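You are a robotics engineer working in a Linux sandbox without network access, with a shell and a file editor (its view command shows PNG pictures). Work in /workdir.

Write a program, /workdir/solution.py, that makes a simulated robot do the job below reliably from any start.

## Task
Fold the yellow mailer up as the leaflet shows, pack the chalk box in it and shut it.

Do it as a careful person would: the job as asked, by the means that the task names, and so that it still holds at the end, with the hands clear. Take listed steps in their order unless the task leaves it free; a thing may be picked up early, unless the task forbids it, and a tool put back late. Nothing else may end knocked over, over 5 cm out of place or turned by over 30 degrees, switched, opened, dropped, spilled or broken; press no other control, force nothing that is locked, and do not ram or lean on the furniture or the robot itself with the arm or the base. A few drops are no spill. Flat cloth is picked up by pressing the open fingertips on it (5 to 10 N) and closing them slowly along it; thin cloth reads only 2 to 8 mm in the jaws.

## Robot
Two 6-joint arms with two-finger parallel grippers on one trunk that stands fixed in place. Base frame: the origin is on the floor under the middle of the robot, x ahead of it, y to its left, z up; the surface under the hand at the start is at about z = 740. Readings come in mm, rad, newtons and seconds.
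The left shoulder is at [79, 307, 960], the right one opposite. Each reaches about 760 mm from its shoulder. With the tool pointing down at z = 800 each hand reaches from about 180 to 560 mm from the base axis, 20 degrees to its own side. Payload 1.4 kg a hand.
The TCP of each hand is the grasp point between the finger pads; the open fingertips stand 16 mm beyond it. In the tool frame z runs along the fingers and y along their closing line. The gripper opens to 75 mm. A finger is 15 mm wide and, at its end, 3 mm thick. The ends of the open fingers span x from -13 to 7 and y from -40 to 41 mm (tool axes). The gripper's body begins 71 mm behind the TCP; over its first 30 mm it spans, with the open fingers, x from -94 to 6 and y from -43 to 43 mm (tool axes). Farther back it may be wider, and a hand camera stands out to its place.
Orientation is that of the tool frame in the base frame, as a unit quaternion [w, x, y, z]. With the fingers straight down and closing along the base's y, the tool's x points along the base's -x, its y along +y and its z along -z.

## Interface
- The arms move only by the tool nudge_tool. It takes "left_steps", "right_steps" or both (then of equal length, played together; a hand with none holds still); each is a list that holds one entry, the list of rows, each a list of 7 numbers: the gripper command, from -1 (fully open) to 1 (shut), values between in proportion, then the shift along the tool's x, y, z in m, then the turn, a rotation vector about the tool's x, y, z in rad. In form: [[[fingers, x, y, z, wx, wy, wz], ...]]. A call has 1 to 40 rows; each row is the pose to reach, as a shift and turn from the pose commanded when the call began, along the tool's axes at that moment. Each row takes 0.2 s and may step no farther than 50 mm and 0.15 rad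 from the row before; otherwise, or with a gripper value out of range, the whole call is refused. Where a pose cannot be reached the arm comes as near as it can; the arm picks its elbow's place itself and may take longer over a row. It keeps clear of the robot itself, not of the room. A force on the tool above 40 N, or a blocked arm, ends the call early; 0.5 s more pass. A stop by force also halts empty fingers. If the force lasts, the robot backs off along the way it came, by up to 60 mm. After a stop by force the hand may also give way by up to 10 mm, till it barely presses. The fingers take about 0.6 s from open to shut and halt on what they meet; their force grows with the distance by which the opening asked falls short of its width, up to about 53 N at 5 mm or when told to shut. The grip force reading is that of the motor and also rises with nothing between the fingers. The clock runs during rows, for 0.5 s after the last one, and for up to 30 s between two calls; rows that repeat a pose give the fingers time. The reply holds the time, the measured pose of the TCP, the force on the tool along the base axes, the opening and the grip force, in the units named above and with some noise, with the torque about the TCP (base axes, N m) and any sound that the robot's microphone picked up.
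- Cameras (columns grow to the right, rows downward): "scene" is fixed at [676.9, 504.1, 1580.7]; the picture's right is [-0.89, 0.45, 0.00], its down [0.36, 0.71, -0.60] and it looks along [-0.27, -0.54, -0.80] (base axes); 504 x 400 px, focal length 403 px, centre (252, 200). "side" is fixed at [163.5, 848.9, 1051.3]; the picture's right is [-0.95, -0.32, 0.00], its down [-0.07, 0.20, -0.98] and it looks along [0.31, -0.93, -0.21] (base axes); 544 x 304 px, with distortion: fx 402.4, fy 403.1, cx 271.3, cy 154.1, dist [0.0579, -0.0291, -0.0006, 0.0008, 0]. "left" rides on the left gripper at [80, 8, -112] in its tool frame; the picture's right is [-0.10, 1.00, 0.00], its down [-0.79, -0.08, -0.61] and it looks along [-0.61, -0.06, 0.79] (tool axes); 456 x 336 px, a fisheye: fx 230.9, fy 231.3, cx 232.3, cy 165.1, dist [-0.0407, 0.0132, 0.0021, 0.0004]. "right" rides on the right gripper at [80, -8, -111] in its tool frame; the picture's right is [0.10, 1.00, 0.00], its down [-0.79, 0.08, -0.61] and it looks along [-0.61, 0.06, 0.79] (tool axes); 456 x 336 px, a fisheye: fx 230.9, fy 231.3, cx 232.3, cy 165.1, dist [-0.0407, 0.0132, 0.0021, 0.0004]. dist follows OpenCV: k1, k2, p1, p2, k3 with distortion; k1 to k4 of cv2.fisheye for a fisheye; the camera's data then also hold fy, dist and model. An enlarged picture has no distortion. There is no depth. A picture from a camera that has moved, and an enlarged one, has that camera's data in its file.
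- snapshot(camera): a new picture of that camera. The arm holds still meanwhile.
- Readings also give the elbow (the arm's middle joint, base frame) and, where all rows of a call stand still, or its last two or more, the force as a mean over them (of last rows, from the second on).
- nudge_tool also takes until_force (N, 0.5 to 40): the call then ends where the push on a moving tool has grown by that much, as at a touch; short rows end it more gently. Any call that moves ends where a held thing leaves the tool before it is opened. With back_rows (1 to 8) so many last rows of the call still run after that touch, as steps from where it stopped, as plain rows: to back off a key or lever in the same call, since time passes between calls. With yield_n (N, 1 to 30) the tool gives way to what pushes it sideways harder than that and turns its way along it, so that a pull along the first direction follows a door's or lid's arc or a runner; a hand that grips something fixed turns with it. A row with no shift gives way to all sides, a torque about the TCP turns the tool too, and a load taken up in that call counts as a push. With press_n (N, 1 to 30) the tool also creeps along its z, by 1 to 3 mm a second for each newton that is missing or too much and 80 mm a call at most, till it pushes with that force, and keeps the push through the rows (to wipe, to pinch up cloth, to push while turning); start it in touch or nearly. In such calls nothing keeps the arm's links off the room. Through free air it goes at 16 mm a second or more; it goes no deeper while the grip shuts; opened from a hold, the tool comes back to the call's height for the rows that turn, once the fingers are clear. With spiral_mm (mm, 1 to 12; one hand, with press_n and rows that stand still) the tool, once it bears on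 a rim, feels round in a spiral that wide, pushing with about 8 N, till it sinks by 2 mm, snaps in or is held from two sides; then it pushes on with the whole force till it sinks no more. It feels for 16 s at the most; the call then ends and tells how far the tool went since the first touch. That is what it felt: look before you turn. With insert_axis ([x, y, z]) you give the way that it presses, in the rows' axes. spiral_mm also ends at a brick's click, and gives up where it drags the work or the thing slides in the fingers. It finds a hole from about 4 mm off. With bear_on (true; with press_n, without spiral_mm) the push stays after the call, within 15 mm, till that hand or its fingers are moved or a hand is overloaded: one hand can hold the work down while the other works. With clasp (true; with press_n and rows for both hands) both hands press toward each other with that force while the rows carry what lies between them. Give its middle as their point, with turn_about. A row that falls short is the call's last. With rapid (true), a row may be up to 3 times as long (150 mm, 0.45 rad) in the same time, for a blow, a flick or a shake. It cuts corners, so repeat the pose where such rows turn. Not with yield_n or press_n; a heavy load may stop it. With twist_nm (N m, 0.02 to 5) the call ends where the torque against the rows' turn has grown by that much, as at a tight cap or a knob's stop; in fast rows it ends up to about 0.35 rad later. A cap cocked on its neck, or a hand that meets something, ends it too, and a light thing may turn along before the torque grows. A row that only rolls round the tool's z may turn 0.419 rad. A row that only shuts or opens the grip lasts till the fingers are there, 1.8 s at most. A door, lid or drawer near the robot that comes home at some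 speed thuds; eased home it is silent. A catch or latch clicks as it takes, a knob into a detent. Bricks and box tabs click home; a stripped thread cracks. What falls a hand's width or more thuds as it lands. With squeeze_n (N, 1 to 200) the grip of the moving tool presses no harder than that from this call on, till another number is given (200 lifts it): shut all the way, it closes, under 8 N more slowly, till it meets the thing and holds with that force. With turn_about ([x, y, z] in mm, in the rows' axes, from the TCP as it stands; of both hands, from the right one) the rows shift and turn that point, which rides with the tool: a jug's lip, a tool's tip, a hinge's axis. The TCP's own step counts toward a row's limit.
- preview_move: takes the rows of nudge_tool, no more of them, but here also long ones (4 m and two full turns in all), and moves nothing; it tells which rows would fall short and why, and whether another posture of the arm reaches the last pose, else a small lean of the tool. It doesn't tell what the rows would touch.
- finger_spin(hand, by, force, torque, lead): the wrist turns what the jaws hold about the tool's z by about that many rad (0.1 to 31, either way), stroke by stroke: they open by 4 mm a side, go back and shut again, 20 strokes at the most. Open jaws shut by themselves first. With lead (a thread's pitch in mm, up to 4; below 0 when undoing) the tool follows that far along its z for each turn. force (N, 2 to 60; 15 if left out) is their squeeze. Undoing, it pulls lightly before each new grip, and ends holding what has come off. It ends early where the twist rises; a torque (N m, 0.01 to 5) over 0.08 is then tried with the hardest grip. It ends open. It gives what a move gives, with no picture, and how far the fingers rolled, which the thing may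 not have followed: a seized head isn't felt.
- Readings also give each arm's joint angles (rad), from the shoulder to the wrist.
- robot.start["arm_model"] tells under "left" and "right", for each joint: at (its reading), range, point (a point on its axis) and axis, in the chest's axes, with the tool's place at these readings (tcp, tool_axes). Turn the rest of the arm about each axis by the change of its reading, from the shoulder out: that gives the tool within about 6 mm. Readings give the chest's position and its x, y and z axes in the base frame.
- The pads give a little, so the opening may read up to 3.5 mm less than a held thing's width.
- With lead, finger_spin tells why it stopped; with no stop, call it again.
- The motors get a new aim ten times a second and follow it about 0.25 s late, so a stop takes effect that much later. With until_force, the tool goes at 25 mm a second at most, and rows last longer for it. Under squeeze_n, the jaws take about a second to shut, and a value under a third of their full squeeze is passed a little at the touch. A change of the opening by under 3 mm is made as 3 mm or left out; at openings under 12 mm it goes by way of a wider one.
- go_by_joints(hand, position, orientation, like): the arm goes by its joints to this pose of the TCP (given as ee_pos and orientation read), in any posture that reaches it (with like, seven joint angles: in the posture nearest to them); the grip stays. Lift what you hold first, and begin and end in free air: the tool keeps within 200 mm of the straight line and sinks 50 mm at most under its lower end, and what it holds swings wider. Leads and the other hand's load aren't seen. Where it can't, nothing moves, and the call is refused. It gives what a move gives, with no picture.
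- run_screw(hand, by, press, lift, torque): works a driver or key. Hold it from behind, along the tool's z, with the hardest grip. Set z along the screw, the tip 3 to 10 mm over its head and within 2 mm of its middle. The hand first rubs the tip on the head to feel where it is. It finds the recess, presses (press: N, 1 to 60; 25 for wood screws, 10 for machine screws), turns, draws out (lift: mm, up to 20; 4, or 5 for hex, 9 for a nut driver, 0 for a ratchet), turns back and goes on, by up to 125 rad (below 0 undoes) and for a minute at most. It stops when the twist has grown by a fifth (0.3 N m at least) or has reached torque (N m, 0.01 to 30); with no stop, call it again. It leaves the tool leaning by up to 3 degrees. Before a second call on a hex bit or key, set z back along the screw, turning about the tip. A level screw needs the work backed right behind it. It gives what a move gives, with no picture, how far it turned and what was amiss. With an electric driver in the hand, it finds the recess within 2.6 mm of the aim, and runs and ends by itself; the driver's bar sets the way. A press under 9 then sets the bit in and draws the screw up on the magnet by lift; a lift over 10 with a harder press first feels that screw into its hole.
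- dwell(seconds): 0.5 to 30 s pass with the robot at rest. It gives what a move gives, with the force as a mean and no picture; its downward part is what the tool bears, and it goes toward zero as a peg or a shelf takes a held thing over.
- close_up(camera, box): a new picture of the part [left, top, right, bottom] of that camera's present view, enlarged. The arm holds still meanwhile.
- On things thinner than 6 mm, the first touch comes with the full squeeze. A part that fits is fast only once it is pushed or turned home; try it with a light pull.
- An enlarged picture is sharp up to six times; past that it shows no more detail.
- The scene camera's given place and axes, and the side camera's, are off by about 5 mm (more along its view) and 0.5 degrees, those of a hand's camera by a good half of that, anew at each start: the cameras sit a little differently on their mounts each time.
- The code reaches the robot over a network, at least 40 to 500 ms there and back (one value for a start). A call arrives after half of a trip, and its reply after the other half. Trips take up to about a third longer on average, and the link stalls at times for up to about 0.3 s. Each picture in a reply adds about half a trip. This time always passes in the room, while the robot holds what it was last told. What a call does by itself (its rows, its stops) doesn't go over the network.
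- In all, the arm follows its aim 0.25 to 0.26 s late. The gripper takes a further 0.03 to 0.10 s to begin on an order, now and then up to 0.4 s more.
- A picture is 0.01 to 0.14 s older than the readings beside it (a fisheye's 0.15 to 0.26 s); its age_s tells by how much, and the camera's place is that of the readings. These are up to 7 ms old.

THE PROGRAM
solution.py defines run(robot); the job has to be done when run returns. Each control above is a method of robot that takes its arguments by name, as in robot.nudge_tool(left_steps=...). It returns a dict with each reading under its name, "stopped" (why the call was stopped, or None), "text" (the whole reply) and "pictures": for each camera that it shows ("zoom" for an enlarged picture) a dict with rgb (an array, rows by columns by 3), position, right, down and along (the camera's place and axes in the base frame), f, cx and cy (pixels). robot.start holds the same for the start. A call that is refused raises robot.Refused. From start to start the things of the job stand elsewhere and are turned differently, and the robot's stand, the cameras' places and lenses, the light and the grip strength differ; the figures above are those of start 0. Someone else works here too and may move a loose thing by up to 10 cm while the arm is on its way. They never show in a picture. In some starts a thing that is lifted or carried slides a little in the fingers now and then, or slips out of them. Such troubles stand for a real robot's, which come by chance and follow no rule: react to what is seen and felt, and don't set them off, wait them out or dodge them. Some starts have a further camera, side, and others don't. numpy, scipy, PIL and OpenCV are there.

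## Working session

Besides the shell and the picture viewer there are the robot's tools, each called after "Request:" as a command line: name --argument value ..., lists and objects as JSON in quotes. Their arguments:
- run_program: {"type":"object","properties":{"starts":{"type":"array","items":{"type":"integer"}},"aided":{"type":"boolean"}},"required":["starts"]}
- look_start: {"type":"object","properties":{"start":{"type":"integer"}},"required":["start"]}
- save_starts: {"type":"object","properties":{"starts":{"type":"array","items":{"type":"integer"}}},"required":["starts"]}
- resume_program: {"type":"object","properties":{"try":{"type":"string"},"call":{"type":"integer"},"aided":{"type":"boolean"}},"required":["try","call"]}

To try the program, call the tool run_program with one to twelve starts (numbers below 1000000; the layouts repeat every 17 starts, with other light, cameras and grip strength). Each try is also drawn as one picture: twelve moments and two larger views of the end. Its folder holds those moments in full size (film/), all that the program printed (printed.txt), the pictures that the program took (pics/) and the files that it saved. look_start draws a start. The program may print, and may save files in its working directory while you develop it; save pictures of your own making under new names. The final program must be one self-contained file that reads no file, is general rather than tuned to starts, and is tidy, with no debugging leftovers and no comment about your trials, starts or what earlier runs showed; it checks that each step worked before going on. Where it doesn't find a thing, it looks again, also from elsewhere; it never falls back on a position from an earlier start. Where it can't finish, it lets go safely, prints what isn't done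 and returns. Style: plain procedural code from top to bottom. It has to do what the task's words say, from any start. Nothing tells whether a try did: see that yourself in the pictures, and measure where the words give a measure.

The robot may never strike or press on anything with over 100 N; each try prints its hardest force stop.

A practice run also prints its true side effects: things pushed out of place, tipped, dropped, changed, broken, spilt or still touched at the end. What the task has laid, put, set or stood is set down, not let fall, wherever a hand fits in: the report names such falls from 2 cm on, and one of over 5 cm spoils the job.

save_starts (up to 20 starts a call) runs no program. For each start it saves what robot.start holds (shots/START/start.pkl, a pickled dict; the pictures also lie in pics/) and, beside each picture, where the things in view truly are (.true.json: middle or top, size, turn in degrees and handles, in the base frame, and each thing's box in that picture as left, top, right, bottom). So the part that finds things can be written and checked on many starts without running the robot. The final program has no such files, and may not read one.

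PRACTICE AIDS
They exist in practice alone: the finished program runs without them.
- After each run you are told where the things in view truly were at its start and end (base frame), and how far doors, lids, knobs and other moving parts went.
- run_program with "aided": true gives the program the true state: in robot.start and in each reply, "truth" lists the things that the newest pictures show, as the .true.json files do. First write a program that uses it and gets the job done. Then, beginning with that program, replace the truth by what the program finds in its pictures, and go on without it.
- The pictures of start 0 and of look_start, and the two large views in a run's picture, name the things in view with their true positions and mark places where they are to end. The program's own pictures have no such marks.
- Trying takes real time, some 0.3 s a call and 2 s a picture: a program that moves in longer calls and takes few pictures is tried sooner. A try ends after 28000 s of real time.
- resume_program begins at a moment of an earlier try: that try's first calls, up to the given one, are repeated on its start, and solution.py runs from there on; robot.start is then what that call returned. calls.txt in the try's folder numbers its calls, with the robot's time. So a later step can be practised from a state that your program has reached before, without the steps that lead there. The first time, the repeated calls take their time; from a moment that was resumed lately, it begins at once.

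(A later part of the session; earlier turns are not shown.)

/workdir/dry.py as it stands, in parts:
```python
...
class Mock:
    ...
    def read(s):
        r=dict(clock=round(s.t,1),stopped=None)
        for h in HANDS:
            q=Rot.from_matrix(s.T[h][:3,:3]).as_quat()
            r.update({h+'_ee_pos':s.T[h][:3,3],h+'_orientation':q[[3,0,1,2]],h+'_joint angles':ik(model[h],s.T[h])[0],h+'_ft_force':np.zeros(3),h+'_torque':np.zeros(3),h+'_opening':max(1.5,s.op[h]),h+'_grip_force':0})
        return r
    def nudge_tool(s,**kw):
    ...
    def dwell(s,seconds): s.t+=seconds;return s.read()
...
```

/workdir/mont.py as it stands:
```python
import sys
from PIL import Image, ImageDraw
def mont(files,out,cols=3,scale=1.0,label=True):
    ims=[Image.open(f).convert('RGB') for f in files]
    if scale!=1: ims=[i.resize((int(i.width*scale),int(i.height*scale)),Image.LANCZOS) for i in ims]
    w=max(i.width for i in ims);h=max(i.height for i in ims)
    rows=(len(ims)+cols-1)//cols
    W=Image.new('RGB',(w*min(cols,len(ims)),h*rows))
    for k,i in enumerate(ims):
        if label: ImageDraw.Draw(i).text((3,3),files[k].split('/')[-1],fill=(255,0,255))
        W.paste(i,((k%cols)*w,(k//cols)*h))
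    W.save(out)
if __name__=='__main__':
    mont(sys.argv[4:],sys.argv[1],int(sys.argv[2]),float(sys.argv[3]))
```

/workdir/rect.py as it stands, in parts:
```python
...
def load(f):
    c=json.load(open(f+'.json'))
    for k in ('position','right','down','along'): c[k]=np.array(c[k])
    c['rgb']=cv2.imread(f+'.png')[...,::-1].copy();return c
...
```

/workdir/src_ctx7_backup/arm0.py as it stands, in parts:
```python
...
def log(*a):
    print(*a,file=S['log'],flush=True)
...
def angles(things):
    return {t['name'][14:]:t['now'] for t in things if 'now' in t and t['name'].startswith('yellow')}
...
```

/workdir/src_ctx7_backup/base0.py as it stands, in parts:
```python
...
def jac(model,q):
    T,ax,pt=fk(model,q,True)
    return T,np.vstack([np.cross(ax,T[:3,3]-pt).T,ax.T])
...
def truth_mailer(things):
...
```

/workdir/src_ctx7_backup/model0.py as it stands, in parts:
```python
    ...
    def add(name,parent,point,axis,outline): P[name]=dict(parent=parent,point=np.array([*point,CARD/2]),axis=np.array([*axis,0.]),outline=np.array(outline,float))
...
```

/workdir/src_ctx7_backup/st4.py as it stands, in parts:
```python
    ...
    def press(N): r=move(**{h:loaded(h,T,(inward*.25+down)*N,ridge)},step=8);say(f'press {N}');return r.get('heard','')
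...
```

View /workdir/m.png

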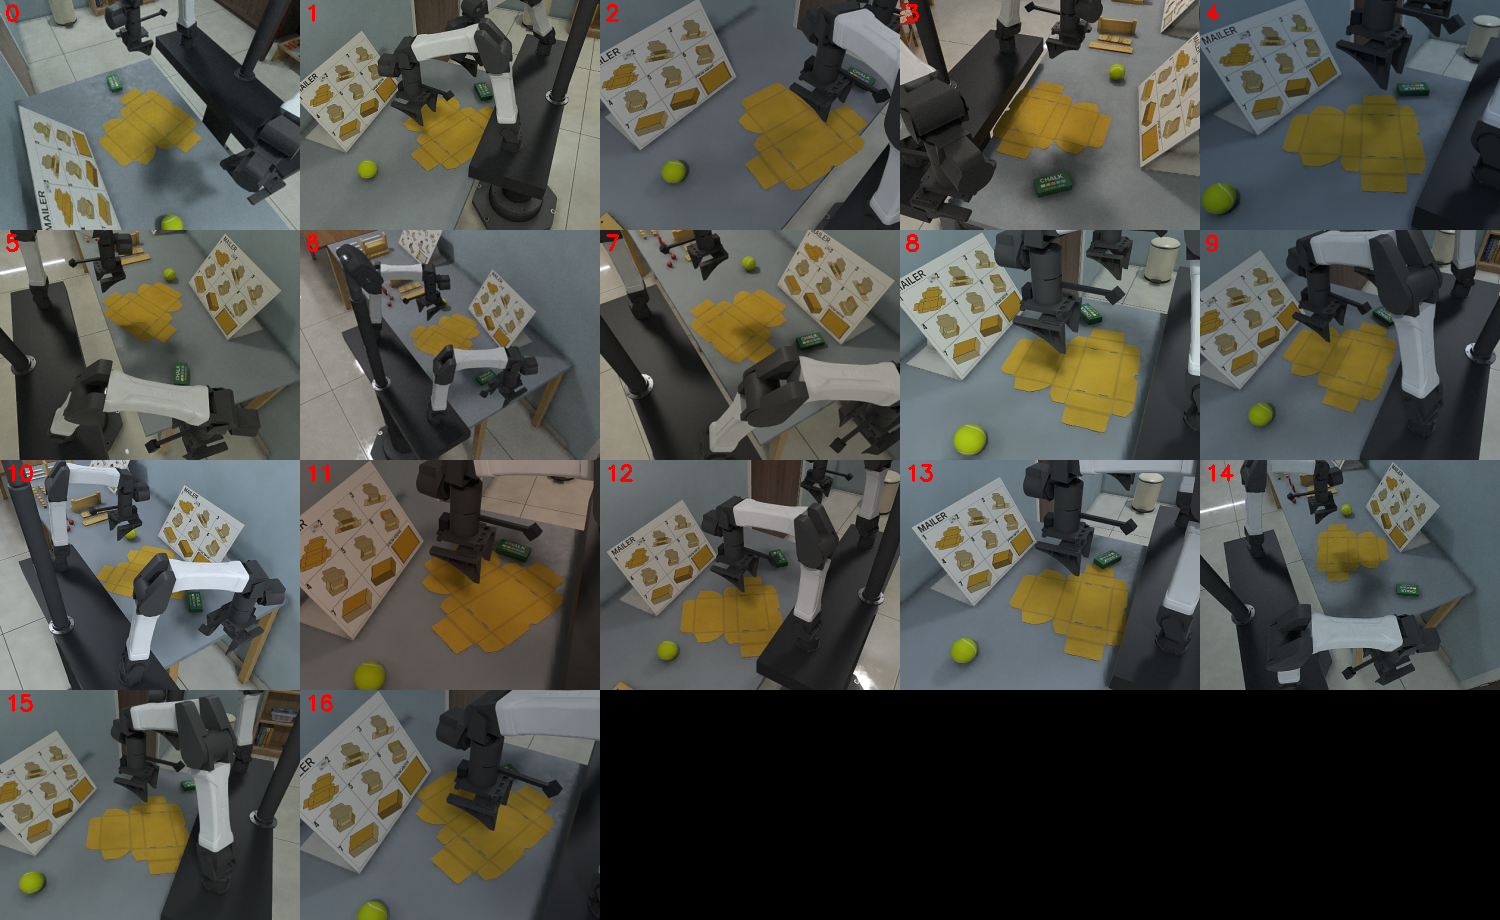

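```bash
cd /workdir; cat > c1.py <<'E'
exec(open('src/base0.py').read());exec(open('src/model0.py').read())
import json,glob
np.set_printoptions(precision=2)
for s in range(17):
    st=pickle.load(open(f'shots/{s}/start.pkl','rb'));T={}
    for f in glob.glob(f'shots/{s}/pics/*.true.json'):
        j=json.load(open(f));j=j if isinstance(j,list) else j.get('things',j)
        for t in j: T[t['name']]=t
    M=truth_mailer(list(T.values()));o=f"{s} M{M[:2,3].round()} az{np.degrees(np.arctan2(M[1,0],M[0,0])):.0f} z{T['yellow mailer']['centre'][2]} ch{np.round(T['chalk box']['centre']).astype(int)} {T['chalk box']['yaw']:.0f} t{T['chalk box'].get('tilt')} ball{np.round(T['tennis ball']['centre'][:2]).astype(int) if 'tennis ball' in T else ''} L{np.round(st['left_ee_pos']).astype(int)} R{np.round(st['right_ee_pos']).astype(int)}"
    for n,c in st['pictures'].items():
        f=cv2.GaussianBlur(c['rgb'].astype('f4'),(0,0),.8);r,g,b=f.transpose(2,0,1);k=(np.minimum(r,g)-b)/(f.max(2)+8);m=(k>.3)&(g<r)
        if m.sum()>500 and n!='side': o+=f" |{n[0]} {np.median(k[m]):.2f} {np.median((g/(r+1))[m]):.2f} {np.median(k[(~m)&(f.mean(2)>50)]):.2f}"
    print(o)
print(st['pictures']['left'].keys(),T['chalk box'])
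E
python3 c1.py
```

```text
0 M[360. -37.] az17 z741.0 ch[ 449 -312  752] -96 t0 ball[537 387] L[298 404 950] R[ 325 -224  983] |s 0.52 0.86 -0.09 |r 0.52 0.83 -0.10 |l 0.52 0.86 -0.14
1 M[265. 226.] az-27 z741.0 ch[259 -53 752] 126 t0 ball L[336 351 951] R[269  31 951] |s 0.52 0.80 0.01 |r 0.53 0.81 -0.03 |l 0.53 0.81 -0.04
2 M[349. 116.] az-14 z741.0 ch[ 375 -218  752] -179 t0 ball L[304 138 986] R[ 308 -131  983] |s 0.49 0.80 -0.11 |r 0.50 0.82 -0.13 |l 0.50 0.83 -0.13
3 M[247.  77.] az-1 z741.0 ch[ 404 -200  752] 35 t0 ball L[ 305  137 1000] R[ 265 -456 1002] |s 0.50 0.78 0.01 |r 0.51 0.80 0.08 |l 0.50 0.77 0.00
4 M[339. 160.] az26 z741.0 ch[338 -98 752] 33 t0 ball L[ 280  278 1014] R[ 269  -56 1002] |s 0.51 0.89 -0.25 |r 0.50 0.87 -0.22 |l 0.51 0.88 -0.22
5 M[456. 195.] az30 z741.0 ch[ 515 -186  752] 64 t0 ball L[316 237 952] R[ 368 -463  951] |s 0.52 0.80 0.03 |r 0.53 0.87 -0.01 |l 0.51 0.77 0.03
6 M[389. 146.] az24 z741.0 ch[ 444 -188  752] 1 t0 ball L[ 292  161 1021] R[ 285 -431 1017] |s 0.48 0.79 -0.03 |r 0.48 0.77 0.01 |l 0.49 0.77 -0.03
7 M[344. 147.] az15 z741.0 ch[578 -76 752] -13 t0 ball L[298 256 996] R[ 369 -460  950] |s 0.50 0.77 0.05 |r 0.47 0.77 0.04 |l 0.51 0.81 -0.06
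8 M[304. 116.] az6 z741.0 ch[ 415 -145  752] -44 t0 ball L[345 256 951] R[ 314 -113  951] |s 0.52 0.85 -0.10 |r 0.53 0.84 -0.11 |l 0.52 0.84 -0.12
9 M[311.  85.] az4 z741.0 ch[ 305 -177  752] -25 t0 ball L[356 169 951] R[ 309 -126  951] |s 0.51 0.84 -0.12 |r 0.51 0.85 -0.18 |l 0.51 0.87 -0.21
10 M[362. 154.] az39 z741.0 ch[484 -80 752] -121 t0 ball[487 478] L[303 257 977] R[ 293 -410  996] |s 0.48 0.83 -0.11 |r 0.51 0.85 -0.05 |l 0.51 0.85 -0.16
11 M[333. 106.] az-31 z741.0 ch[ 355 -111  752] 172 t0 ball L[377 200 952] R[ 282 -430  971] |s 0.47 0.70 0.05 |r 0.49 0.78 0.07 |l 0.51 0.80 -0.05
12 M[325. 185.] az35 z741.0 ch[ 387 -152  752] 139 t0 ball L[284 273 999] R[ 302 -400  972] |s 0.49 0.77 -0.03 |r 0.48 0.77 0.01 |l 0.48 0.73 0.01
13 M[278. 150.] az8 z741.0 ch[292 -92 753] 59 t1 ball L[305 251 995] R[ 301 -395  949] |s 0.50 0.83 -0.14 |r 0.49 0.82 0.00 |l 0.51 0.83 -0.13
14 M[439. 271.] az-21 z741.0 ch[ 644 -101  752] 151 t0 ball L[357 342 951] R[ 303 -384  950] |s 0.51 0.85 -0.12 |r 0.50 0.87 -0.10 |l 0.52 0.85 -0.16
15 M[295.  62.] az26 z741.0 ch[ 242 -260  752] 35 t0 ball L[317 105 952] R[ 295 -157 1012] |s 0.51 0.82 -0.08 |r 0.53 0.84 -0.13 |l 0.51 0.80 -0.06
16 M[341. 119.] az-21 z741.0 ch[399 -85 753] -126 t1 ball L[321 230 951] R[ 290 -423 1001] |s 0.50 0.81 -0.11 |r 0.49 0.79 0.04 |l 0.49 0.78 -0.08
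dict_keys(['position', 'right', 'down', 'along', 'f', 'cx', 'cy', 'fy', 'dist', 'model', 'age_s', 'rgb']) {'name': 'chalk box', 'centre': [399.0, -85.0, 753.0], 'size': [100.0, 52.0, 24.0], 'yaw': -126.0, 'tilt': 1, 'foot_top_z': [740.0, 766.0], 'box': [49, 115, 98, 166]}
```

```bash
cd /workdir; python3 mont.py m.png 3 1 shots/{2,11,13,16}/pics/000_left.png shots/{3,13}/pics/000_right.png
```

```text
(no output)
```

View /workdir/m.png

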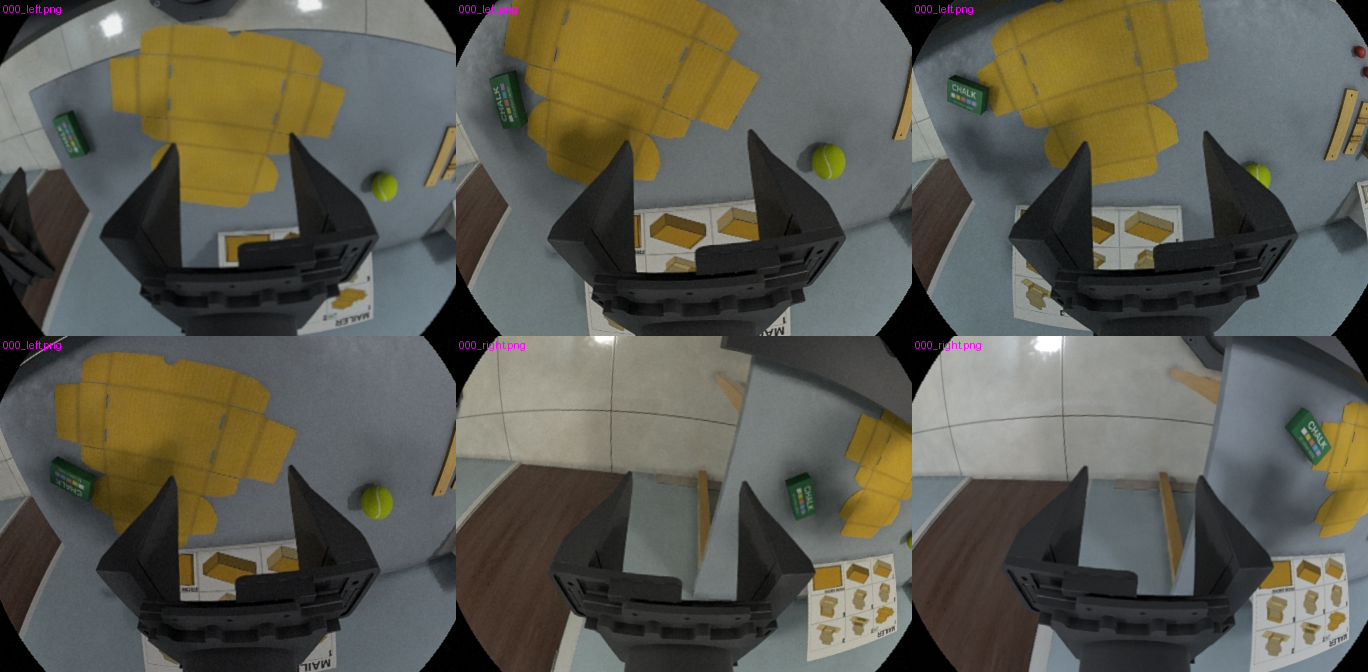

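```bash
mkdir -p /workdir/p; cd /workdir/p; cat > 01_geom.py <<'E'
"""Fold the mailer, pack the chalk box in it and shut it.

Lengths are in mm and angles in degrees; poses are 4 x 4 matrices in the base frame.
The mailer's frame sits in the middle of its floor: x toward the lid, y to the left, z up.
Card springs back, so every crease is bent well past the angle at which it is to stay.
"""
import re
from types import SimpleNamespace

import cv2
import numpy as np
from scipy.optimize import least_squares
from scipy.spatial.transform import Rotation

TABLE = 740.0
HANDS = ('left', 'right')
SIDE = {'left': 1, 'right': -1}
OTHER = {'left': 'right', 'right': 'left'}
UP = np.array([0.0, 0.0, 1.0])
BASE = np.eye(4)

S = SimpleNamespace()  # what is known at present about the robot, the mailer and the chalk box


class Setback(Exception):
    """A step did not go as it should."""


def need(ok, trouble):
    if not ok:
        raise Setback(trouble)


# ---------------------------------------------------------------- geometry

def cosd(a):
    return np.cos(np.radians(a))


def sind(a):
    return np.sin(np.radians(a))


def unit(v):
    v = np.asarray(v, float)
    return v / np.maximum(np.linalg.norm(v, axis=-1, keepdims=True), 1e-9)


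def steps(start, end, size):
    """Even steps of at most this size after start, up to end."""
    return np.linspace(start, end, max(1, int(np.ceil(abs(end - start) / size))) + 1)[1:]


def rotv(vector):
    return cv2.Rodrigues(np.asarray(vector, float))[0]


def rotvec(R):
    return Rotation.from_matrix(R).as_rotvec()


def rot(axis, angle):
    return rotv(unit(axis) * np.radians(angle))


def rx(angle):
    return rot([1, 0, 0], angle)


def ry(angle):
    return rot([0, 1, 0], angle)


def rz(angle):
    return rot([0, 0, 1], angle)


def pose(p=(0, 0, 0), R=np.eye(3)):
    T = np.eye(4)
    T[:3, :3], T[:3, 3] = R, p
    return T


def inv(T):
    return pose(-T[:3, :3].T @ T[:3, 3], T[:3, :3].T)


def place(T, points):
    return np.asarray(points, float) @ T[:3, :3].T + T[:3, 3]


def about(point, R):
    return pose(point - R @ point, R)


def shifted(T, x=0, y=0, z=0):
    return pose([x, y, z]) @ T


def mix(A, B, t):
    return pose(A[:3, 3] + t * (B[:3, 3] - A[:3, 3]), A[:3, :3] @ rotv(t * rotvec(A[:3, :3].T @ B[:3, :3])))


def gap(A, B):
    """Distance (mm) and turn (rad) between two poses."""
    return np.linalg.norm(A[:3, 3] - B[:3, 3]), np.linalg.norm(rotvec(A[:3, :3].T @ B[:3, :3]))


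def on_table(x, y, heading):
    return pose([x, y, TABLE], rz(heading))


def heading_of(T):
    return np.degrees(np.arctan2(T[1, 0], T[0, 0]))


def from_axes(p, axes):
    U, _, Vt = np.linalg.svd(np.array(axes).T)
    return pose(p, U @ Vt)


E
cat > 02_arm.py <<'E'
# ---------------------------------------------------------------- the arms

JOINTS = [0, 1, 3, 4, 5, 6]  # the readings that belong to real joints
CHEST = np.array([0.0, 0.0, 960.0])
STIFFNESS = np.array([80, 80, 80, 10, 10, 10.0])  # of the motors, N m / rad
SAG = np.array([0, 0.05, 0.09, 0.5, 0.8, 0])  # of the gears, which the readings miss, degrees / N m
FRICTION = np.array([0.5, 0.7, 0.7, 0.35, 0.12, 0.1])  # N m
MASSES = (1.47, 0.98, 0.47, 0.4, 0.65)  # of the links, kg
# An arm's errors: joint offsets, camera shift and turn, sag, shoulder shift and turn.
USUAL_ERRORS = np.r_[np.zeros(12), SAG, np.zeros(6)]
ERROR_SPREAD = np.r_[[2.5] * 6, [3] * 3, [0.4] * 3, 0.01, 0.04, 0.06, 0.25, 0.5, 0.3, [5] * 3, [0.6] * 3]

DOWN = np.diag([-1.0, 1.0, -1.0])
TIP = np.array([0, 0, 16.0])
WRIST = np.array([-44, 0, -166.0])
HOME = {h: pose([300, 330 * SIDE[h], 980], DOWN) for h in HANDS}


def fingertip(y):
    return np.array([0, y, 16.0])


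def shoulder(h):
    return np.array([79, 307 * SIDE[h], 960.0])


def chain(h, q):
    """The tool's pose, and each joint's axis and a point on it."""
    model, T, axes, points = S.arm_model[h], np.eye(4), [], []
    for i in JOINTS:
        axis, point = unit(model['axis'][i]), model['point'][i] + CHEST
        axes.append(T[:3, :3] @ axis)
        points.append(place(T, point))
        T = T @ about(point, rotv(axis * (q[i] - model['at'][i])))
    return T @ from_axes(model['tcp'] + CHEST, model['tool_axes']), np.array(axes), np.array(points)


def fk(h, q):
    return chain(h, q)[0]


def angle_about(axis, a, b):
    a, b = a - axis * (a @ axis), b - axis * (b @ axis)
    return np.arctan2(axis @ np.cross(a, b), a @ b)


def ik(h, T):
    """The joint angles for a pose, and how far (rad) they stay from their limits: below 0 it is out of reach."""
    model = S.arm_model[h]
    rest, axes, points = S.rest_chain[h]
    wrist = points[5] + axes[5] * ((points[4] - points[5]) @ axes[5])
    across, motion = axes[1], T @ inv(rest)
    swivel = angle_about(axes[0], np.cross(across, UP), place(motion, wrist) - points[0])
    motion = about(points[0], rotv(-swivel * axes[0])) @ motion
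    pointing = motion[:3, :3] @ axes[5]
    level = np.cross(across, axes[4])
    level *= np.sign(level @ axes[5])
    sideways = pointing @ across
    yaw = angle_about(axes[4], axes[5], across * sideways + level * np.sqrt(max(0, 1 - sideways ** 2)))
    pitch = angle_about(across, level, pointing)
    roll = rotvec((rotv(across * pitch) @ rotv(axes[4] * yaw)).T @ motion[:3, :3]) @ axes[5]
    spans = [place(motion, wrist) - rotv(across * pitch) @ (wrist - points[3]) - points[1],
             points[2] - points[1], points[3] - points[2]]
    reach, upper, fore = (v - across * (v @ across) for v in spans)
    cosine = (reach @ reach - upper @ upper - fore @ fore) / (2 * np.linalg.norm(upper) * np.linalg.norm(fore))
    bend = angle_about(across, upper, fore)
    elbow = np.sign(bend) * np.arccos(np.clip(cosine, -1, 1)) - bend
    lift = angle_about(across, upper + rotv(across * elbow) @ fore, reach)
    q = np.array(model['at'], float)
    q[JOINTS] += [swivel, lift, elbow, pitch - lift - elbow, yaw, roll]
    q[6] = (q[6] + np.pi) % (2 * np.pi) - np.pi
    low, high = np.array(model['range'])[JOINTS].T
    return q, -abs(cosine) if abs(cosine) > 1 else np.minimum(q[JOINTS] - low, high - q[JOINTS]).min()


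def joint_torques(h, q, force, moment):
    """What a force (N) and moment (N m) at the TCP come to in each joint."""
    T, axes, points = chain(h, q)
    return np.cross(axes, T[:3, 3] - points) @ force / 1000 + axes @ moment


def weight_torques(h, q):
    T, axes, points = chain(h, q)
    centres = [*(points[1:5] + points[2:6]) / 2, place(T, [-40, 0, -85])]
    torques = np.zeros(6)
    for k, (centre, mass) in enumerate(zip(centres, MASSES), 2):
        torques[:k] -= 9.81 * mass / 1000 * np.cross(axes[:k], centre - points[:k])[:, 2]
    return torques


def bent(h, q, by, errors):
    """The true pose of the tool where the motors read q and the joints are off by these degrees."""
    q = np.array(q, float)
    q[JOINTS] += np.radians(by)
    return about(shoulder(h) - 40 * UP, rotv(np.radians(errors[21:]))) @ pose(errors[18:21]) @ fk(h, q)


def correction(h, q, load=0):
    """What turns the pose that is read into the true one."""
    errors = S.errors[h]
    return bent(h, q, errors[:6] + errors[12:18] * weight_torques(h, q) + SAG * load, errors) @ inv(fk(h, q))


def read_pose(h):
    w, x, y, z = S.reading[h + '_orientation']
    return pose(S.reading[h + '_ee_pos'], Rotation.from_quat([x, y, z, w]).as_matrix())


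def hand(h):
    """Where the hand truly is."""
    q = S.reading[h + '_joint angles']
    torques = joint_torques(h, q, S.reading[h + '_ft_force'], S.reading[h + '_torque'])
    return correction(h, q, torques - np.clip(torques, -FRICTION, FRICTION)) @ read_pose(h)


def opening(h):
    return S.reading[h + '_opening']


def as_read(h, T):
    """The pose to command for the hand to be truly at T."""
    asked = T
    for _ in range(2):
        asked = inv(correction(h, ik(h, asked)[0])) @ T
    return asked


def slack(h, T):
    return ik(h, as_read(h, T))[1]


def loaded(h, T, force, at=None, moment=(0, 0, 0)):
    """The pose to aim at so that the soft arm, standing at T, pushes with this force (at the fingertips)."""
    at = place(T, TIP) if at is None else at
    q = ik(h, as_read(h, T))[0]
    torques = joint_torques(h, q, force, np.cross(at - T[:3, 3], force) / 1000 + moment)
    beyond = q.copy()
    beyond[JOINTS] += torques * (1 / STIFFNESS + np.radians(SAG))
    return fk(h, beyond) @ inv(fk(h, q)) @ T


def aim(h, frame, p, yaw=0, out=0, near=0, point=TIP):
    """The pose that puts a point of the tool at p, leaning outward and toward the front.

    It is written for the left hand and mirrored for the right one.
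    """
    R = rx(-out) @ ry(-near) @ rz(yaw) @ DOWN
    return mirrored(h, frame, pose(p - R @ point, R))


def mirrored(h, frame, T):
    flip = np.diag([1, SIDE[h], 1, 1.0])
    return frame @ flip @ T @ flip


def leaning(frame, p, yaw=0, lean=0, toward=0, point=TIP):
    """The pose that puts a point of the tool at p, leaning toward a heading of the frame."""
    R = rot([-sind(toward), cosd(toward), 0], lean) @ rz(yaw) @ DOWN
    return frame @ pose(p - R @ point, R)


def aloft(h, T, height):
    """A pose over T's fingertips: upright, or leaning toward the shoulder as far as the wrist needs."""
    p = np.r_[place(T, TIP)[:2], TABLE + height]
    upright = rotv(unit(np.cross(T[:3, 2], -UP)) * np.arccos(np.clip(-T[2, 2], -1, 1))) @ T[:3, :3]
    for lean in range(0, 60, 8):
        R = rot(np.cross(UP, shoulder(h) - p), lean) @ upright
        if ik(h, pose(p - R @ TIP, R))[1] > 0.2:
            break
    return pose(p - R @ TIP, R)


def sweep_to(h, T):
    """Waypoints from the present aim to T by even turns of the joints, which never leave their range."""
    start, end = ik(h, S.aim[h])[0], ik(h, as_read(h, T))[0]
    between = [start + t * (end - start) for t in (0.25, 0.5, 0.75)]
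    return [correction(h, q) @ fk(h, q) for q in between] + [T]


# ---------------------------------------------------------------- moving

def rows_between(A, B, step, turn):
    distance, angle = gap(A, B)
    return int(max(distance / step, angle / turn)) + 1


def move(paths=None, grips=None, step=30, turn=0.13, hold=1, **options):
    """Take the hands through their poses together. Openings are one for the whole move, or one for each pose."""
    paths, grips = paths or {}, grips or {}
    poses, widths = {}, {}
    for h in {**paths, **grips}:
        path = paths.get(h, [])
        poses[h] = [S.aim[h]] + [as_read(h, T) for T in ([path] if isinstance(path, np.ndarray) else path)]
        need(all(ik(h, T)[1] > -0.2 for T in poses[h][1:]), f'the {h} hand cannot reach its place')
        width = grips.get(h, S.grip[h])
        widths[h] = [S.grip[h], *width] if np.ndim(width) else [width]
    count = max(2, *map(len, poses.values()))
    for series in (*poses.values(), *widths.values()):
        series += [series[-1]] * (count - len(series))
    rows = {h: [] for h in poses}
    for i in range(1, count):
        n = max(rows_between(P[i - 1], P[i], step, turn) for P in poses.values())
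        for h in rows:
            rows[h] += [(mix(*poses[h][i - 1:i + 1], k / n), np.interp(k, [0, n], widths[h][i - 1:i + 1]))
                        for k in range(1, n + 1)]
    play({h: rows[h] + rows[h][-1:] * hold for h in rows}, **options)


def play(rows, carrying=False, **options):
    """Send the rows. A crease that springs out of the fingers stops the robot; then the rest is sent again."""
    while any(rows.values()):
        lists = {}
        for h in rows:
            changes = [(inv(S.aim[h]) @ T, np.clip(1 - width / 37.5, -1, 1)) for T, width in rows[h][:40]]
            lists[h + '_steps'] = [[np.r_[grip, D[:3, 3] / 1000, rotvec(D[:3, :3])].tolist() for D, grip in changes]]
        reply = S.robot.nudge_tool(**lists, **options)
        stopped = reply['stopped']
        row = re.search(r'row (\d+)', stopped or '')
        done = int(row[1]) if row else len(changes)
        for h in rows:
            S.aim[h], S.grip[h] = rows[h][done - 1]
        rows, wanted = {h: rows[h][done:] for h in rows}, dict(S.aim)
        take_reading(reply)
        if stopped:
            need('left the' in stopped and not carrying, 'the arm was stopped: ' + stopped)
            rest = max(map(len, rows.values()))
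            n = max(rows_between(S.aim[h], wanted[h], 30, 0.13) for h in HANDS)
            rows = {h: [(mix(S.aim[h], wanted[h], k / n), S.grip[h]) for k in range(1, n + 1)]
                    + rows.get(h, [(wanted[h], S.grip[h])] * rest) for h in HANDS}


def take_reading(reply):
    S.reading = reply
    S.clicks += str(reply.get('heard', '')).count('click')
    for h in HANDS:
        if reply['stopped'] or any(key.startswith(h + ' hand') for key in reply):
            S.aim[h] = read_pose(h)
            S.adrift.add(h)


def wait(seconds):
    take_reading(S.robot.dwell(seconds=seconds))


def regain_aim(h):
    """After a stop the commanded pose is known only roughly; in free air it is set afresh."""
    if h in S.adrift:
        x, y, z, w = Rotation.from_matrix(S.aim[h][:3, :3]).as_quat().tolist()
        S.adrift.remove(h)
        take_reading(S.robot.go_by_joints(hand=h, position=S.aim[h][:3, 3].tolist(), orientation=[w, x, y, z],
                                          like=list(S.reading[h + '_joint angles'])))


def travel(goals, grips=None, hold=0, **options):
    """Go through free air."""
    for h in goals:
        regain_aim(h)
    move({h: sweep_to(h, T) for h, T in goals.items()}, grips, step=45, turn=0.145, hold=hold, **options)


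def park(*hands):
    away = {h: HOME[h] for h in hands if gap(S.aim[h], HOME[h])[0] > 40}
    if away:
        travel(away)


def settle(h, T, point=TIP, axes=(1, 1, 1), tolerance=0.8, tries=2):
    """Bring a point of the tool to its place at T; gives the shift that this took."""
    shift = np.zeros(3)
    for _ in range(tries):
        error = (place(T, point) - place(hand(h), point)) * axes
        if np.linalg.norm(error) < tolerance:
            break
        shift += error
        move({h: pose(shift) @ T})
    return pose(shift)


def trace(stages, fixes=None, limit=22):
    """Go through stages of {hand: (pose, force)}, making up after each for how far the soft arms fell short."""
    fixes = fixes or {h: np.zeros(6) for h in stages[0]}
    for stage in stages:
        aims = {h: loaded(h, T, force) for h, (T, force) in stage.items()}
        move({h: pose(fixes[h][:3]) @ about(place(T, TIP), rotv(fixes[h][3:])) @ T for h, T in aims.items()},
             step=9, turn=0.12, hold=0)
        for h, (T, _) in stage.items():
            now, fix = hand(h), fixes[h]
            fix += 0.7 * np.r_[place(T, TIP) - place(now, TIP), rotvec(T[:3, :3] @ now[:3, :3].T)]
            fix[:3] *= limit / max(limit, np.linalg.norm(fix[:3]))
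            fix[3:] *= limit / max(limit, 200 * np.linalg.norm(fix[3:]))
        note('trace', *stage, level=2)  #dev
    return fixes


def bear_down(h, T, force, shift):
    """Touch lightly first, so that the fingertips do not skid, and then press."""
    move({h: shift @ loaded(h, T, -2 * UP)}, step=6)
    move({h: [shift @ loaded(h, T, -share * force * UP) for share in (0.15, 0.3, 1)]}, step=12)


E
cat > 03_model.py <<'E'
# ---------------------------------------------------------------- the mailer's panels

CARD = 1.6  # thickness
CHALK = np.array([100.0, 52.0, 24.0])


def make_panel(parent, hinge, axis, outline):
    """A panel as it lies in the flat blank, with points along its rim and over its face."""
    outline = np.array(outline, float)
    turning = np.sign(cv2.contourArea(outline.astype('f4'), True))
    rim, outward = [], []
    for a, b in zip(outline, np.roll(outline, -1, 0)):
        n = int(round(np.linalg.norm(b - a) / 5))
        rim += [[*(a + (b - a) * (k + 0.5) / n), CARD / 2] for k in range(n)]
        outward += [turning * unit([b[1] - a[1], a[0] - b[0], 0])] * n
    corner = outline.min(0) - 2
    mask = np.zeros(np.ceil(2 * (outline.max(0) + 2 - corner)).astype(int)[::-1], 'u1')
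    cv2.fillPoly(mask, [np.round(2 * (outline - corner)).astype('i4')], 1)
    rows, columns = np.nonzero(mask[20::40, 20::40])
    face = np.c_[corner + 10 + 20 * np.c_[columns, rows], np.full(len(rows), CARD / 2)]
    return SimpleNamespace(parent=parent, hinge=np.array([*hinge, CARD / 2]), axis=np.array([*axis, 0.0]),
                           rim=np.array(rim), outward=np.array(outward), face=face, corner=corner, mask=mask)


def make_panels():
    def whole(half):
        return half + [(x, -y) for x, y in half[::-1]]

    notch = [(-107.2, 10.5), (-101.8, 9.1), (-98, 5.2), (-96.7, 0)]
    flap = [(217.6, 82.6), (241, 82.6), (249.6, 80.9), (256.9, 76), (261.8, 68.7), (263.5, 60)]
    ear = np.array([(57.8, 93.3), (58.5, 140.6), (62.2, 143.8), (90.2, 143.8), (104.3, 118.8), (106.2, 93.3)])
    outer = np.array([(-56, 95.6), (-56, 147.2), (56, 147.2), (56, 95.6)])
    top = np.array([(-53.3, 147.2), (-53.2, 152.6), (53.2, 152.6), (53.3, 147.2)])
    inner = [(53.2, 152.6), (50.6, 201.2), (39.5, 201.2), (38, 202.8), (21.5, 202.8), (20, 201.2)]
    inner = np.array(inner + [(-x, y) for x, y in inner[::-1]])
    wing = np.array([(110, 87.2), (112, 96), (117.3, 104.7), (124, 111.3), (132, 117.5), (156, 130.1),
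                     (196.6, 130.1), (212, 87.2)])
    panels = {
        'floor': make_panel(None, (0, 0), (1, 0), whole([(-56, 95.6), (56, 95.6)])),
        'front': make_panel('floor', (-56, 0), (0, 1), whole([(-56, 93.1), (-107.2, 93.1)] + notch)),
        'back': make_panel('floor', (56, 0), (0, -1), whole([(56, 93.1), (107.9, 93.1)])),
        'lid': make_panel('back', (107.9, 0), (0, -1), whole([(107.9, 87.2), (217.6, 87.2)])),
        'flap': make_panel('lid', (217.6, 0), (0, -1), whole(flap)),
    }
    for side, s in SIDE.items():
        for name, parent, y, outline in (('front ear', 'front', 93.3, ear * [-1, 1]), ('back ear', 'back', 93.3, ear),
                                         ('outer', 'floor', 95.6, outer), ('top', side + ' outer', 147.7, top),
                                         ('inner', side + ' top', 152.6, inner), ('wing', 'lid', 87.4, wing)):
            panels[f'{side} {name}'] = make_panel(parent, (0, y * s), (s, 0), outline * [1, s])
    return panels


PANELS = make_panels()
FLAT = {name: 0.0 for name in PANELS if name != 'floor'}


def panel_frames(mailer, angles):
    """For each panel, the motion that takes it from the flat blank to its place."""
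    frames = {'floor': mailer}
    for name, angle in angles.items():
        panel = PANELS[name]
        frames[name] = frames[panel.parent] @ about(panel.hinge, rotv(panel.axis * np.radians(angle)))
    return frames


def on_panel(name, points):
    panel = PANELS[name]
    cells = np.round(2 * (points[..., :2] - panel.corner)).astype(int)
    return panel.mask[np.clip(cells[..., 1], 0, panel.mask.shape[0] - 1),
                      np.clip(cells[..., 0], 0, panel.mask.shape[1] - 1)] > 0


def first_hit(frames, eye, points):
    """Along the rays from the eye through the points: how far beyond each the card is met, and its normal there."""
    share, normals = np.full(len(points), 99.0), np.zeros(points.shape)
    for name, frame in frames.items():
        origin, rays = place(inv(frame), eye), (points - eye) @ frame[:3, :3]
        t = np.clip((CARD / 2 - origin[2]) / (rays[:, 2] + 1e-9), -1, 99)
        hit = (t > 0) & (t < share) & on_panel(name, origin + t[:, None] * rays)
        share[hit], normals[hit] = t[hit], frame[:3, 2] * np.sign(origin[2])
    return (share - 1) * np.linalg.norm(points - eye, axis=1), normals


E
```

```text
(no output)
```

```bash
cd /workdir/p; cat > 04_vision.py <<'E'
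# ---------------------------------------------------------------- pictures

def project(view, points, camera=None):
    """Pixels of points of the base frame, and whether they lie in the picture."""
    lens = view.lens
    x, y, z = np.moveaxis(place(inv(view.pose if camera is None else camera), points), -1, 0)
    if lens.get('model') == 'fisheye':
        radius = np.hypot(x, y) + 1e-9
        angle = np.arctan2(radius, z)
        scale, ahead = angle * np.polyval([*lens['dist'][::-1], 1], angle ** 2) / radius, angle < 1.0
    else:
        scale, ahead = 1 / np.maximum(z, 20), z > 20
    u = lens['cx'] - 0.5 + lens['f'] * x * scale
    v = lens['cy'] - 0.5 + lens.get('fy', lens['f']) * y * scale
    height, width = lens['rgb'].shape[:2]
    return np.stack([u, v], -1), ahead & (u > 2) & (u < width - 3) & (v > 2) & (v < height - 3)


def sample(image, pixels):
    return cv2.remap(image, pixels.astype('f4'), None, cv2.INTER_LINEAR)


def block(xs, ys, zs):
    return np.stack(np.meshgrid(*(np.linspace(*span, 4) for span in (xs, ys, zs))), -1).reshape(-1, 3)


def hand_parts(width):
    """Convex pieces of a gripper in its tool frame: fingers, body, wrist and camera."""
    profile = ((16, -7, 4), (0, -21, 6), (-20, -39, 12), (-42, -73, 20), (-58, -98, 24))
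    finger = np.array([(x, width / 2 + y, z) for z, far, thick in profile for x in (7, far) for y in (-1, thick)])
    half = max(45, width / 2 + 26)
    return [finger, finger * [1, -1, 1], block((-102, 8), (-half, half), (-86, -56)),
            block((-78, -10), (-34, 34), (-200, -84)), block((-10, 104), (-24, 24), (-137, -102))]


def hidden_by_arms(view):
    mask = np.zeros(view.lens['rgb'].shape[:2], 'u1')
    for h in HANDS:
        parts = [place(hand(h), part) for part in hand_parts(opening(h))]
        if h == view.camera:
            parts = parts[:4]
        else:
            q = S.reading[h + '_joint angles']
            joints = place(correction(h, q), chain(h, q)[2])
            ball = 42 * unit(block(*[(-1, 1)] * 3))
            parts += [np.vstack([a + ball, (a + b) / 2 + ball, b + ball]) for a, b in zip(joints[:-1], joints[1:])]
        for part in parts:
            pixels, inside = project(view, part)
            if inside.any() or place(inv(view.pose), part)[:, 2].min() > 20:
                cv2.fillConvexPoly(mask, cv2.convexHull(np.clip(pixels, -9999, 9999).astype('i4')), 1)
    return cv2.dilate(mask, np.ones((5, 5))) > 0


def camera_pose(view):
    """Where the camera of a view truly stood, by the errors found so far."""
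    if view.camera == 'scene':
        return S.scene_error @ view.given
    errors = S.errors[view.camera]
    return correction(view.camera, view.q) @ view.given @ pose(errors[6:9], rotv(np.radians(errors[9:12])))


def make_view(camera, lens):
    """A picture with its colours sorted: card is 1 on yellow, -1 off it, and 0 where an arm hides the scene."""
    view = SimpleNamespace(camera=camera, lens=lens, q=S.reading.get(camera + '_joint angles'),
                           given=from_axes(lens['position'], [lens['right'], lens['down'], lens['along']]))
    view.pose = camera_pose(view)
    red, green, blue = cv2.split(cv2.GaussianBlur(lens['rgb'].astype('f4'), (0, 0), 0.8))
    clear = (~hidden_by_arms(view)).astype('f4')
    yellow = (np.minimum(red, green) - blue > 0.28 * (red + 8)) & (green < red)
    view.card = np.where(yellow, clear, -clear)
    view.green = np.where((green > 1.3 * red + 2) & (green > 1.12 * blue), clear, -clear)
    view.yellowness, view.light = (red + green) / 2 - blue, np.log(red + green + 20)
    return view


def hand_view(h):
    return make_view(h, S.robot.snapshot(camera=h)['pictures'][h])


def scene_view(middle, radius):
    """An enlarged picture from the fixed camera of what lies round a point."""
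    (u, v), _ = project(S.scene, middle)
    height, width = S.scene.card.shape
    half = min(0.5, radius * S.scene.lens['f'] / np.linalg.norm(middle - S.scene.pose[:3, 3]) / height)
    u, v = np.clip(u / width, half, 1 - half), np.clip(v / height, half, 1 - half)
    box = [int(width * (u - half)), int(height * (v - half)), int(width * (u + half)), int(height * (v + half))]
    return make_view('scene', S.robot.close_up(camera='scene', box=box)['pictures']['zoom'])


# ---------------------------------------------------------------- fitting the panels to the pictures

RIM = {key: np.vstack([getattr(panel, key) for panel in PANELS.values()]) for key in ('rim', 'outward')}
RIM_PANEL = np.repeat(np.arange(len(PANELS)), [len(panel.rim) for panel in PANELS.values()])


def carry(frames, panels, points):
    """Points of the flat blank, each moved with its own panel."""
    T = np.array(list(frames.values()))[panels]
    return np.einsum('nij,nj->ni', T[:, :3, :3], points) + T[:, :3, 3]


def find_edges(view, frames, reach, camera=None):
    """Pair the rim points that should show in a view with the edges found within reach (mm) of them.

    A rim shows either against the room (outline) or against card that is lit differently.
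    """
    eye = (view.pose if camera is None else camera)[:3, 3]
    points = carry(frames, RIM_PANEL, RIM['rim'])
    outward = carry(frames, RIM_PANEL, RIM['rim'] + RIM['outward']) - points
    normal = carry(frames, RIM_PANEL, RIM['rim'] + UP) - points
    along = np.cross(normal, outward)
    across = unit(np.cross(along, points - eye))
    across *= np.sign((across * outward).sum(1))[:, None]
    face = CARD / 2 * np.sign((across * normal).sum(1))[:, None]
    edge = points + face * normal
    pixels, shown = project(view, edge, camera)
    shown &= first_hit(frames, eye, points - 1.5 * outward)[0] > -3
    behind, behind_normal = first_hit(frames, eye, edge + 3 * across)
    outline = (behind > 999) & (first_hit(frames, eye, edge + 6 * across)[0] > 999)
    facing = normal * np.sign(((eye - points) * normal).sum(1))[:, None]
    shown &= outline | (behind < 999) & ((behind_normal * facing).sum(1) < 0.85)
    shown &= (across * outward).sum(1) > 0.15

    tangent = unit(project(view, edge + along, camera)[0] - pixels)
    direction = np.c_[tangent[:, 1], -tangent[:, 0]]
    scale = ((project(view, edge + across, camera)[0] - pixels) * direction).sum(1)
    direction, scale = direction * np.sign(scale)[:, None], np.abs(scale)
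    half = int(2 * reach * np.median(scale)) + 7
    offsets = np.arange(-half, half + 1) / 2
    lines = pixels[:, None] + offsets[:, None] * direction[:, None]
    card, yellowness, light = (sample(image, lines) for image in (view.card, view.yellowness, view.light))
    shown &= np.abs(card[:, half - 4]) + np.abs(card[:, half + 4]) > 1.2

    inner, outer, offsets = card[:, :-10], card[:, 10:], offsets[5:-5]
    drop = (yellowness[:, 3:-7] - yellowness[:, 7:-3]) / (np.abs(yellowness[:, :-10]) + 10)
    shade = np.abs(light[:, 3:-7] - light[:, 7:-3])
    strength = np.where(outline[:, None], drop, 2 * shade)
    fitting = (inner > 0.5) & (outer * np.where(outline, -1, 1)[:, None] > 0.5) & (strength > 0.12)
    peaks = fitting[:, 1:-1] & (strength[:, 1:-1] >= strength[:, :-2]) & (strength[:, 1:-1] >= strength[:, 2:])
    best = (peaks * strength[:, 1:-1] / (1 + (2 * offsets[1:-1] / offsets[-1]) ** 2)).argmax(1) + 1
    a, b, c = (strength[np.arange(len(best)), best + k] for k in (-1, 0, 1))
    offset = offsets[best] + np.clip((a - c) / (4 * (a - 2 * b + c) - 1e-6), -0.3, 0.3)
    found = shown & peaks.any(1)
    weight = np.where(outline, 1, 0.5)
    return SimpleNamespace(panels=RIM_PANEL[found], points=(RIM['rim'] + face * UP)[found],
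                           pixels=(pixels + offset[:, None] * direction)[found],
                           gauge=(direction * (weight / (scale + 1e-6))[:, None])[found],
                           found=weight[found].sum(), missed=(weight ** 2)[shown & ~found].sum())


def edge_errors(view, frames, edges, camera=None):
    """By how many mm the rim points miss their edges."""
    return ((project(view, carry(frames, edges.panels, edges.points), camera)[0] - edges.pixels) * edges.gauge).sum(1)


def soften(errors, scale):
    """Errors whose squares grow only slowly beyond scale, so that wrong pairs do little harm."""
    return np.sign(errors) * np.sqrt(np.log1p((errors / scale) ** 2))


def search_mailer(views, angles, around, span, turn, step=12):
    """The place within span (mm) and turn of around at which the most of the mailer lies on yellow."""
    frames = panel_frames(BASE, angles)
    points = np.vstack([place(frames[name], panel.face) for name, panel in PANELS.items()])
    grid = np.arange(-(span // step), span // step + 1) * step
    spots = around[:3, 3] + np.array([(x, y, 0) for x in grid for y in grid])
    best = -np.inf, around
    for heading in heading_of(around) + np.linspace(-turn, turn, 2 * int(turn / 6) + 1):
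        score = 0
        for view in views:
            pixels, inside = project(view, spots[:, None] + points @ rz(heading).T)
            score = score + (sample(view.card, pixels) * inside).mean(1)
        if score.max() > best[0]:
            best = score.max(), pose(spots[score.argmax()], rz(heading))
    return best[1], best[0]


def fit_mailer(views, mailer, angles, doubts, reaches):
    """Refine the mailer's place, and those angles for which a doubt (degrees) is given."""
    def unpack(x):
        changed = {name: angles[name] + change for name, change in zip(doubts, x[3:])}
        return mailer @ pose([x[0], x[1], 0], rz(x[2] / 2)), {**angles, **changed}

    def errors(x):
        frames = panel_frames(*unpack(x))
        misses = np.concatenate([edge_errors(view, frames, found) for view, found in zip(views, edges)])
        return np.r_[soften(misses, max(1, reach / 4)), 2 * x / spread]

    x, spread = np.zeros(3 + len(doubts)), np.array([20, 20, 20, *doubts.values()])
    for reach in reaches:
        edges = [find_edges(view, panel_frames(*unpack(x)), reach) for view in views]
        x = least_squares(errors, x, max_nfev=6, x_scale=3.0).x
    return unpack(x)


def support(views, mailer, angles, reach=2):
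    """How many of the expected edges are found, and how many are missed."""
    edges = [find_edges(view, panel_frames(mailer, angles), reach) for view in views]
    return sum(found.found for found in edges), sum(found.missed for found in edges)


E
cat > 05_calib.py <<'E'
# ---------------------------------------------------------------- finding the arms' errors from the flat blank

SURVEY = ((0, 10, 0), (-70, 10, 5), (0, 45, 5), (45, 20, 25), (-115, 25, 15), (-30, 15, -15), (0, 10, 38),
          (-90, 40, 30), (25, 58, 10))  # yaw, outward lean and lean to the front of the hands


def stands_free(h, T, middle):
    """Whether a hand at T is well clear of the table, the robot, the far things and the other hand's half."""
    x, y, z = place(T, np.vstack(hand_parts(0))).T
    return (slack(h, T) > 0.15 and z.min() > TABLE + 85 and (x + 1.5 * np.maximum(z - 880, 0)).min() > 185
            and (x - 0.3 * (z - TABLE)).max() < 540 and ((y - middle) * SIDE[h]).min() > 40)


def viewpoint(h, target, lean, middle, distances):
    """A free pose, turned as asked, from which the hand's camera sees the target; None if there is none."""
    R = aim(h, BASE, np.zeros(3), *lean)[:3, :3]
    for distance in distances:
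        for ahead, aside in ((22, 0), (22, 18), (35, 0), (10, 0), (35, 18), (10, 18), (22, 32), (35, 32), (10, 32)):
            for way in (1, -1):
                sight = R @ ry(-ahead) @ rx(way * aside) @ UP
                T = pose(target - distance * sight - R @ [80, 8 * SIDE[h], -112], R)
                if stands_free(h, T, middle):
                    return T
    return None


def sight_blank(view, mailer, reaches):
    """The pose of a view's camera relative to the flat blank, with the weights that it deserves."""
    frames, x = panel_frames(mailer, FLAT), np.zeros(6)

    def camera(x):
        return view.pose @ pose(x[:3], rotv(x[3:] / 200))

    def errors(x):
        return np.r_[soften(edge_errors(view, frames, edges, camera(x)), max(0.7, reach / 5)), x / 12]

    for reach in reaches:
        edges = find_edges(view, frames, reach, camera(x))
        fit = least_squares(errors, x, max_nfev=8, x_scale=3.0)
        x = fit.x
    spread = np.linalg.inv(fit.jac.T @ fit.jac) + 0.3 ** 2 * np.eye(6)
    return SimpleNamespace(view=view, relative=inv(mailer) @ camera(x), good=edges.found > max(50, 2 * edges.missed),
                           weights=np.linalg.inv(np.linalg.cholesky(spread)), camera=camera(x))


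def fit_errors(surveys):
    """Fit both arms' errors, and the blank's place in each survey, to all sightings. Gives the last one's misfits."""
    sightings = [(k, s, weight_torques(s.view.camera, s.view.q), inv(fk(s.view.camera, s.view.q)) @ s.view.given)
                 for k, survey in enumerate(surveys) for s in survey.sightings if s.good]

    def unpack(x):
        return ({h: USUAL_ERRORS + ERROR_SPREAD * x[24 * i:24 * i + 24] for i, h in enumerate(HANDS)},
                [survey.mailer @ pose([a, b, 0], rz(c)) for survey, (a, b, c) in zip(surveys, x[48:].reshape(-1, 3))])

    def misfits(x):
        errors, mailers = unpack(x)
        rows = []
        for k, sighting, weight, mount in sightings:
            h, q = sighting.view.camera, sighting.view.q
            e = errors[h]
            camera = bent(h, q, e[:6] + e[12:18] * weight, e) @ mount @ pose(e[6:9], rotv(np.radians(e[9:12])))
            D = inv(mailers[k] @ sighting.relative) @ camera
            rows.append(sighting.weights @ np.r_[D[:3, 3], 200 * rotvec(D[:3, :3])])
        return np.array(rows)

    x = np.r_[np.concatenate([(S.errors[h] - USUAL_ERRORS) / ERROR_SPREAD for h in HANDS]), np.zeros(3 * len(surveys))]
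    trust = np.ones((len(sightings), 1))
    for _ in range(3):
        x = least_squares(lambda x: np.r_[(trust * misfits(x)).ravel(), x[:48], x[48:] / 50], x, max_nfev=3).x
        sizes = np.linalg.norm(misfits(x), axis=1)
        trust = 1 / np.hypot(1, sizes / 5)[:, None]
    S.errors, mailers = unpack(x)
    for survey, mailer in zip(surveys, mailers):
        survey.mailer = mailer
    return sizes[[k == len(surveys) - 1 for k, *_ in sightings]]


def survey_blank():
    """View the flat blank from many sides, fitting the errors anew now and then."""
    survey = SimpleNamespace(mailer=S.mailer, sightings=[])
    target = place(S.mailer, [50, 0, 0])
    middle = np.clip(target[1], -60, 140)
    for k, lean in enumerate(SURVEY):
        goals = {h: viewpoint(h, target, lean, middle, (290, 340, 400, 460)) for h in HANDS}
        goals = {h: T for h, T in goals.items() if T is not None}
        if goals:
            travel(goals, dict.fromkeys(goals, 0), hold=2)
        survey.sightings += [sight_blank(hand_view(h), survey.mailer, (50, 30, 18, 10, 6, 4, 3)) for h in goals]
        if k == 1 and not S.surveys and any(s.good for s in survey.sightings):
            fit_errors([survey])
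    need(sum(s.good for s in survey.sightings) > 7, 'the blank is not seen well enough')
    fit_errors(S.surveys + [survey])
    for sighting in survey.sightings:
        sighting.view.pose = camera_pose(sighting.view)
    survey.sightings = [sight_blank(s.view, survey.mailer, (10, 6, 4, 3)) for s in survey.sightings]
    return survey, fit_errors(S.surveys + [survey])


def calibrate():
    before = S.errors
    try:
        survey, misfits = survey_blank()
        note(f'survey {len(survey.sightings)} misfits {misfits.round(0).astype(int)}')  #dev
        dump('survey', survey)  #dev
        need((misfits < 8).sum() > max(7, 0.75 * len(survey.sightings)), 'the views of the blank do not agree')
    except Setback:
        S.errors = before
        raise
    S.surveys.append(survey)
    S.mailer = survey.mailer


E
```

```text
(no output)
```

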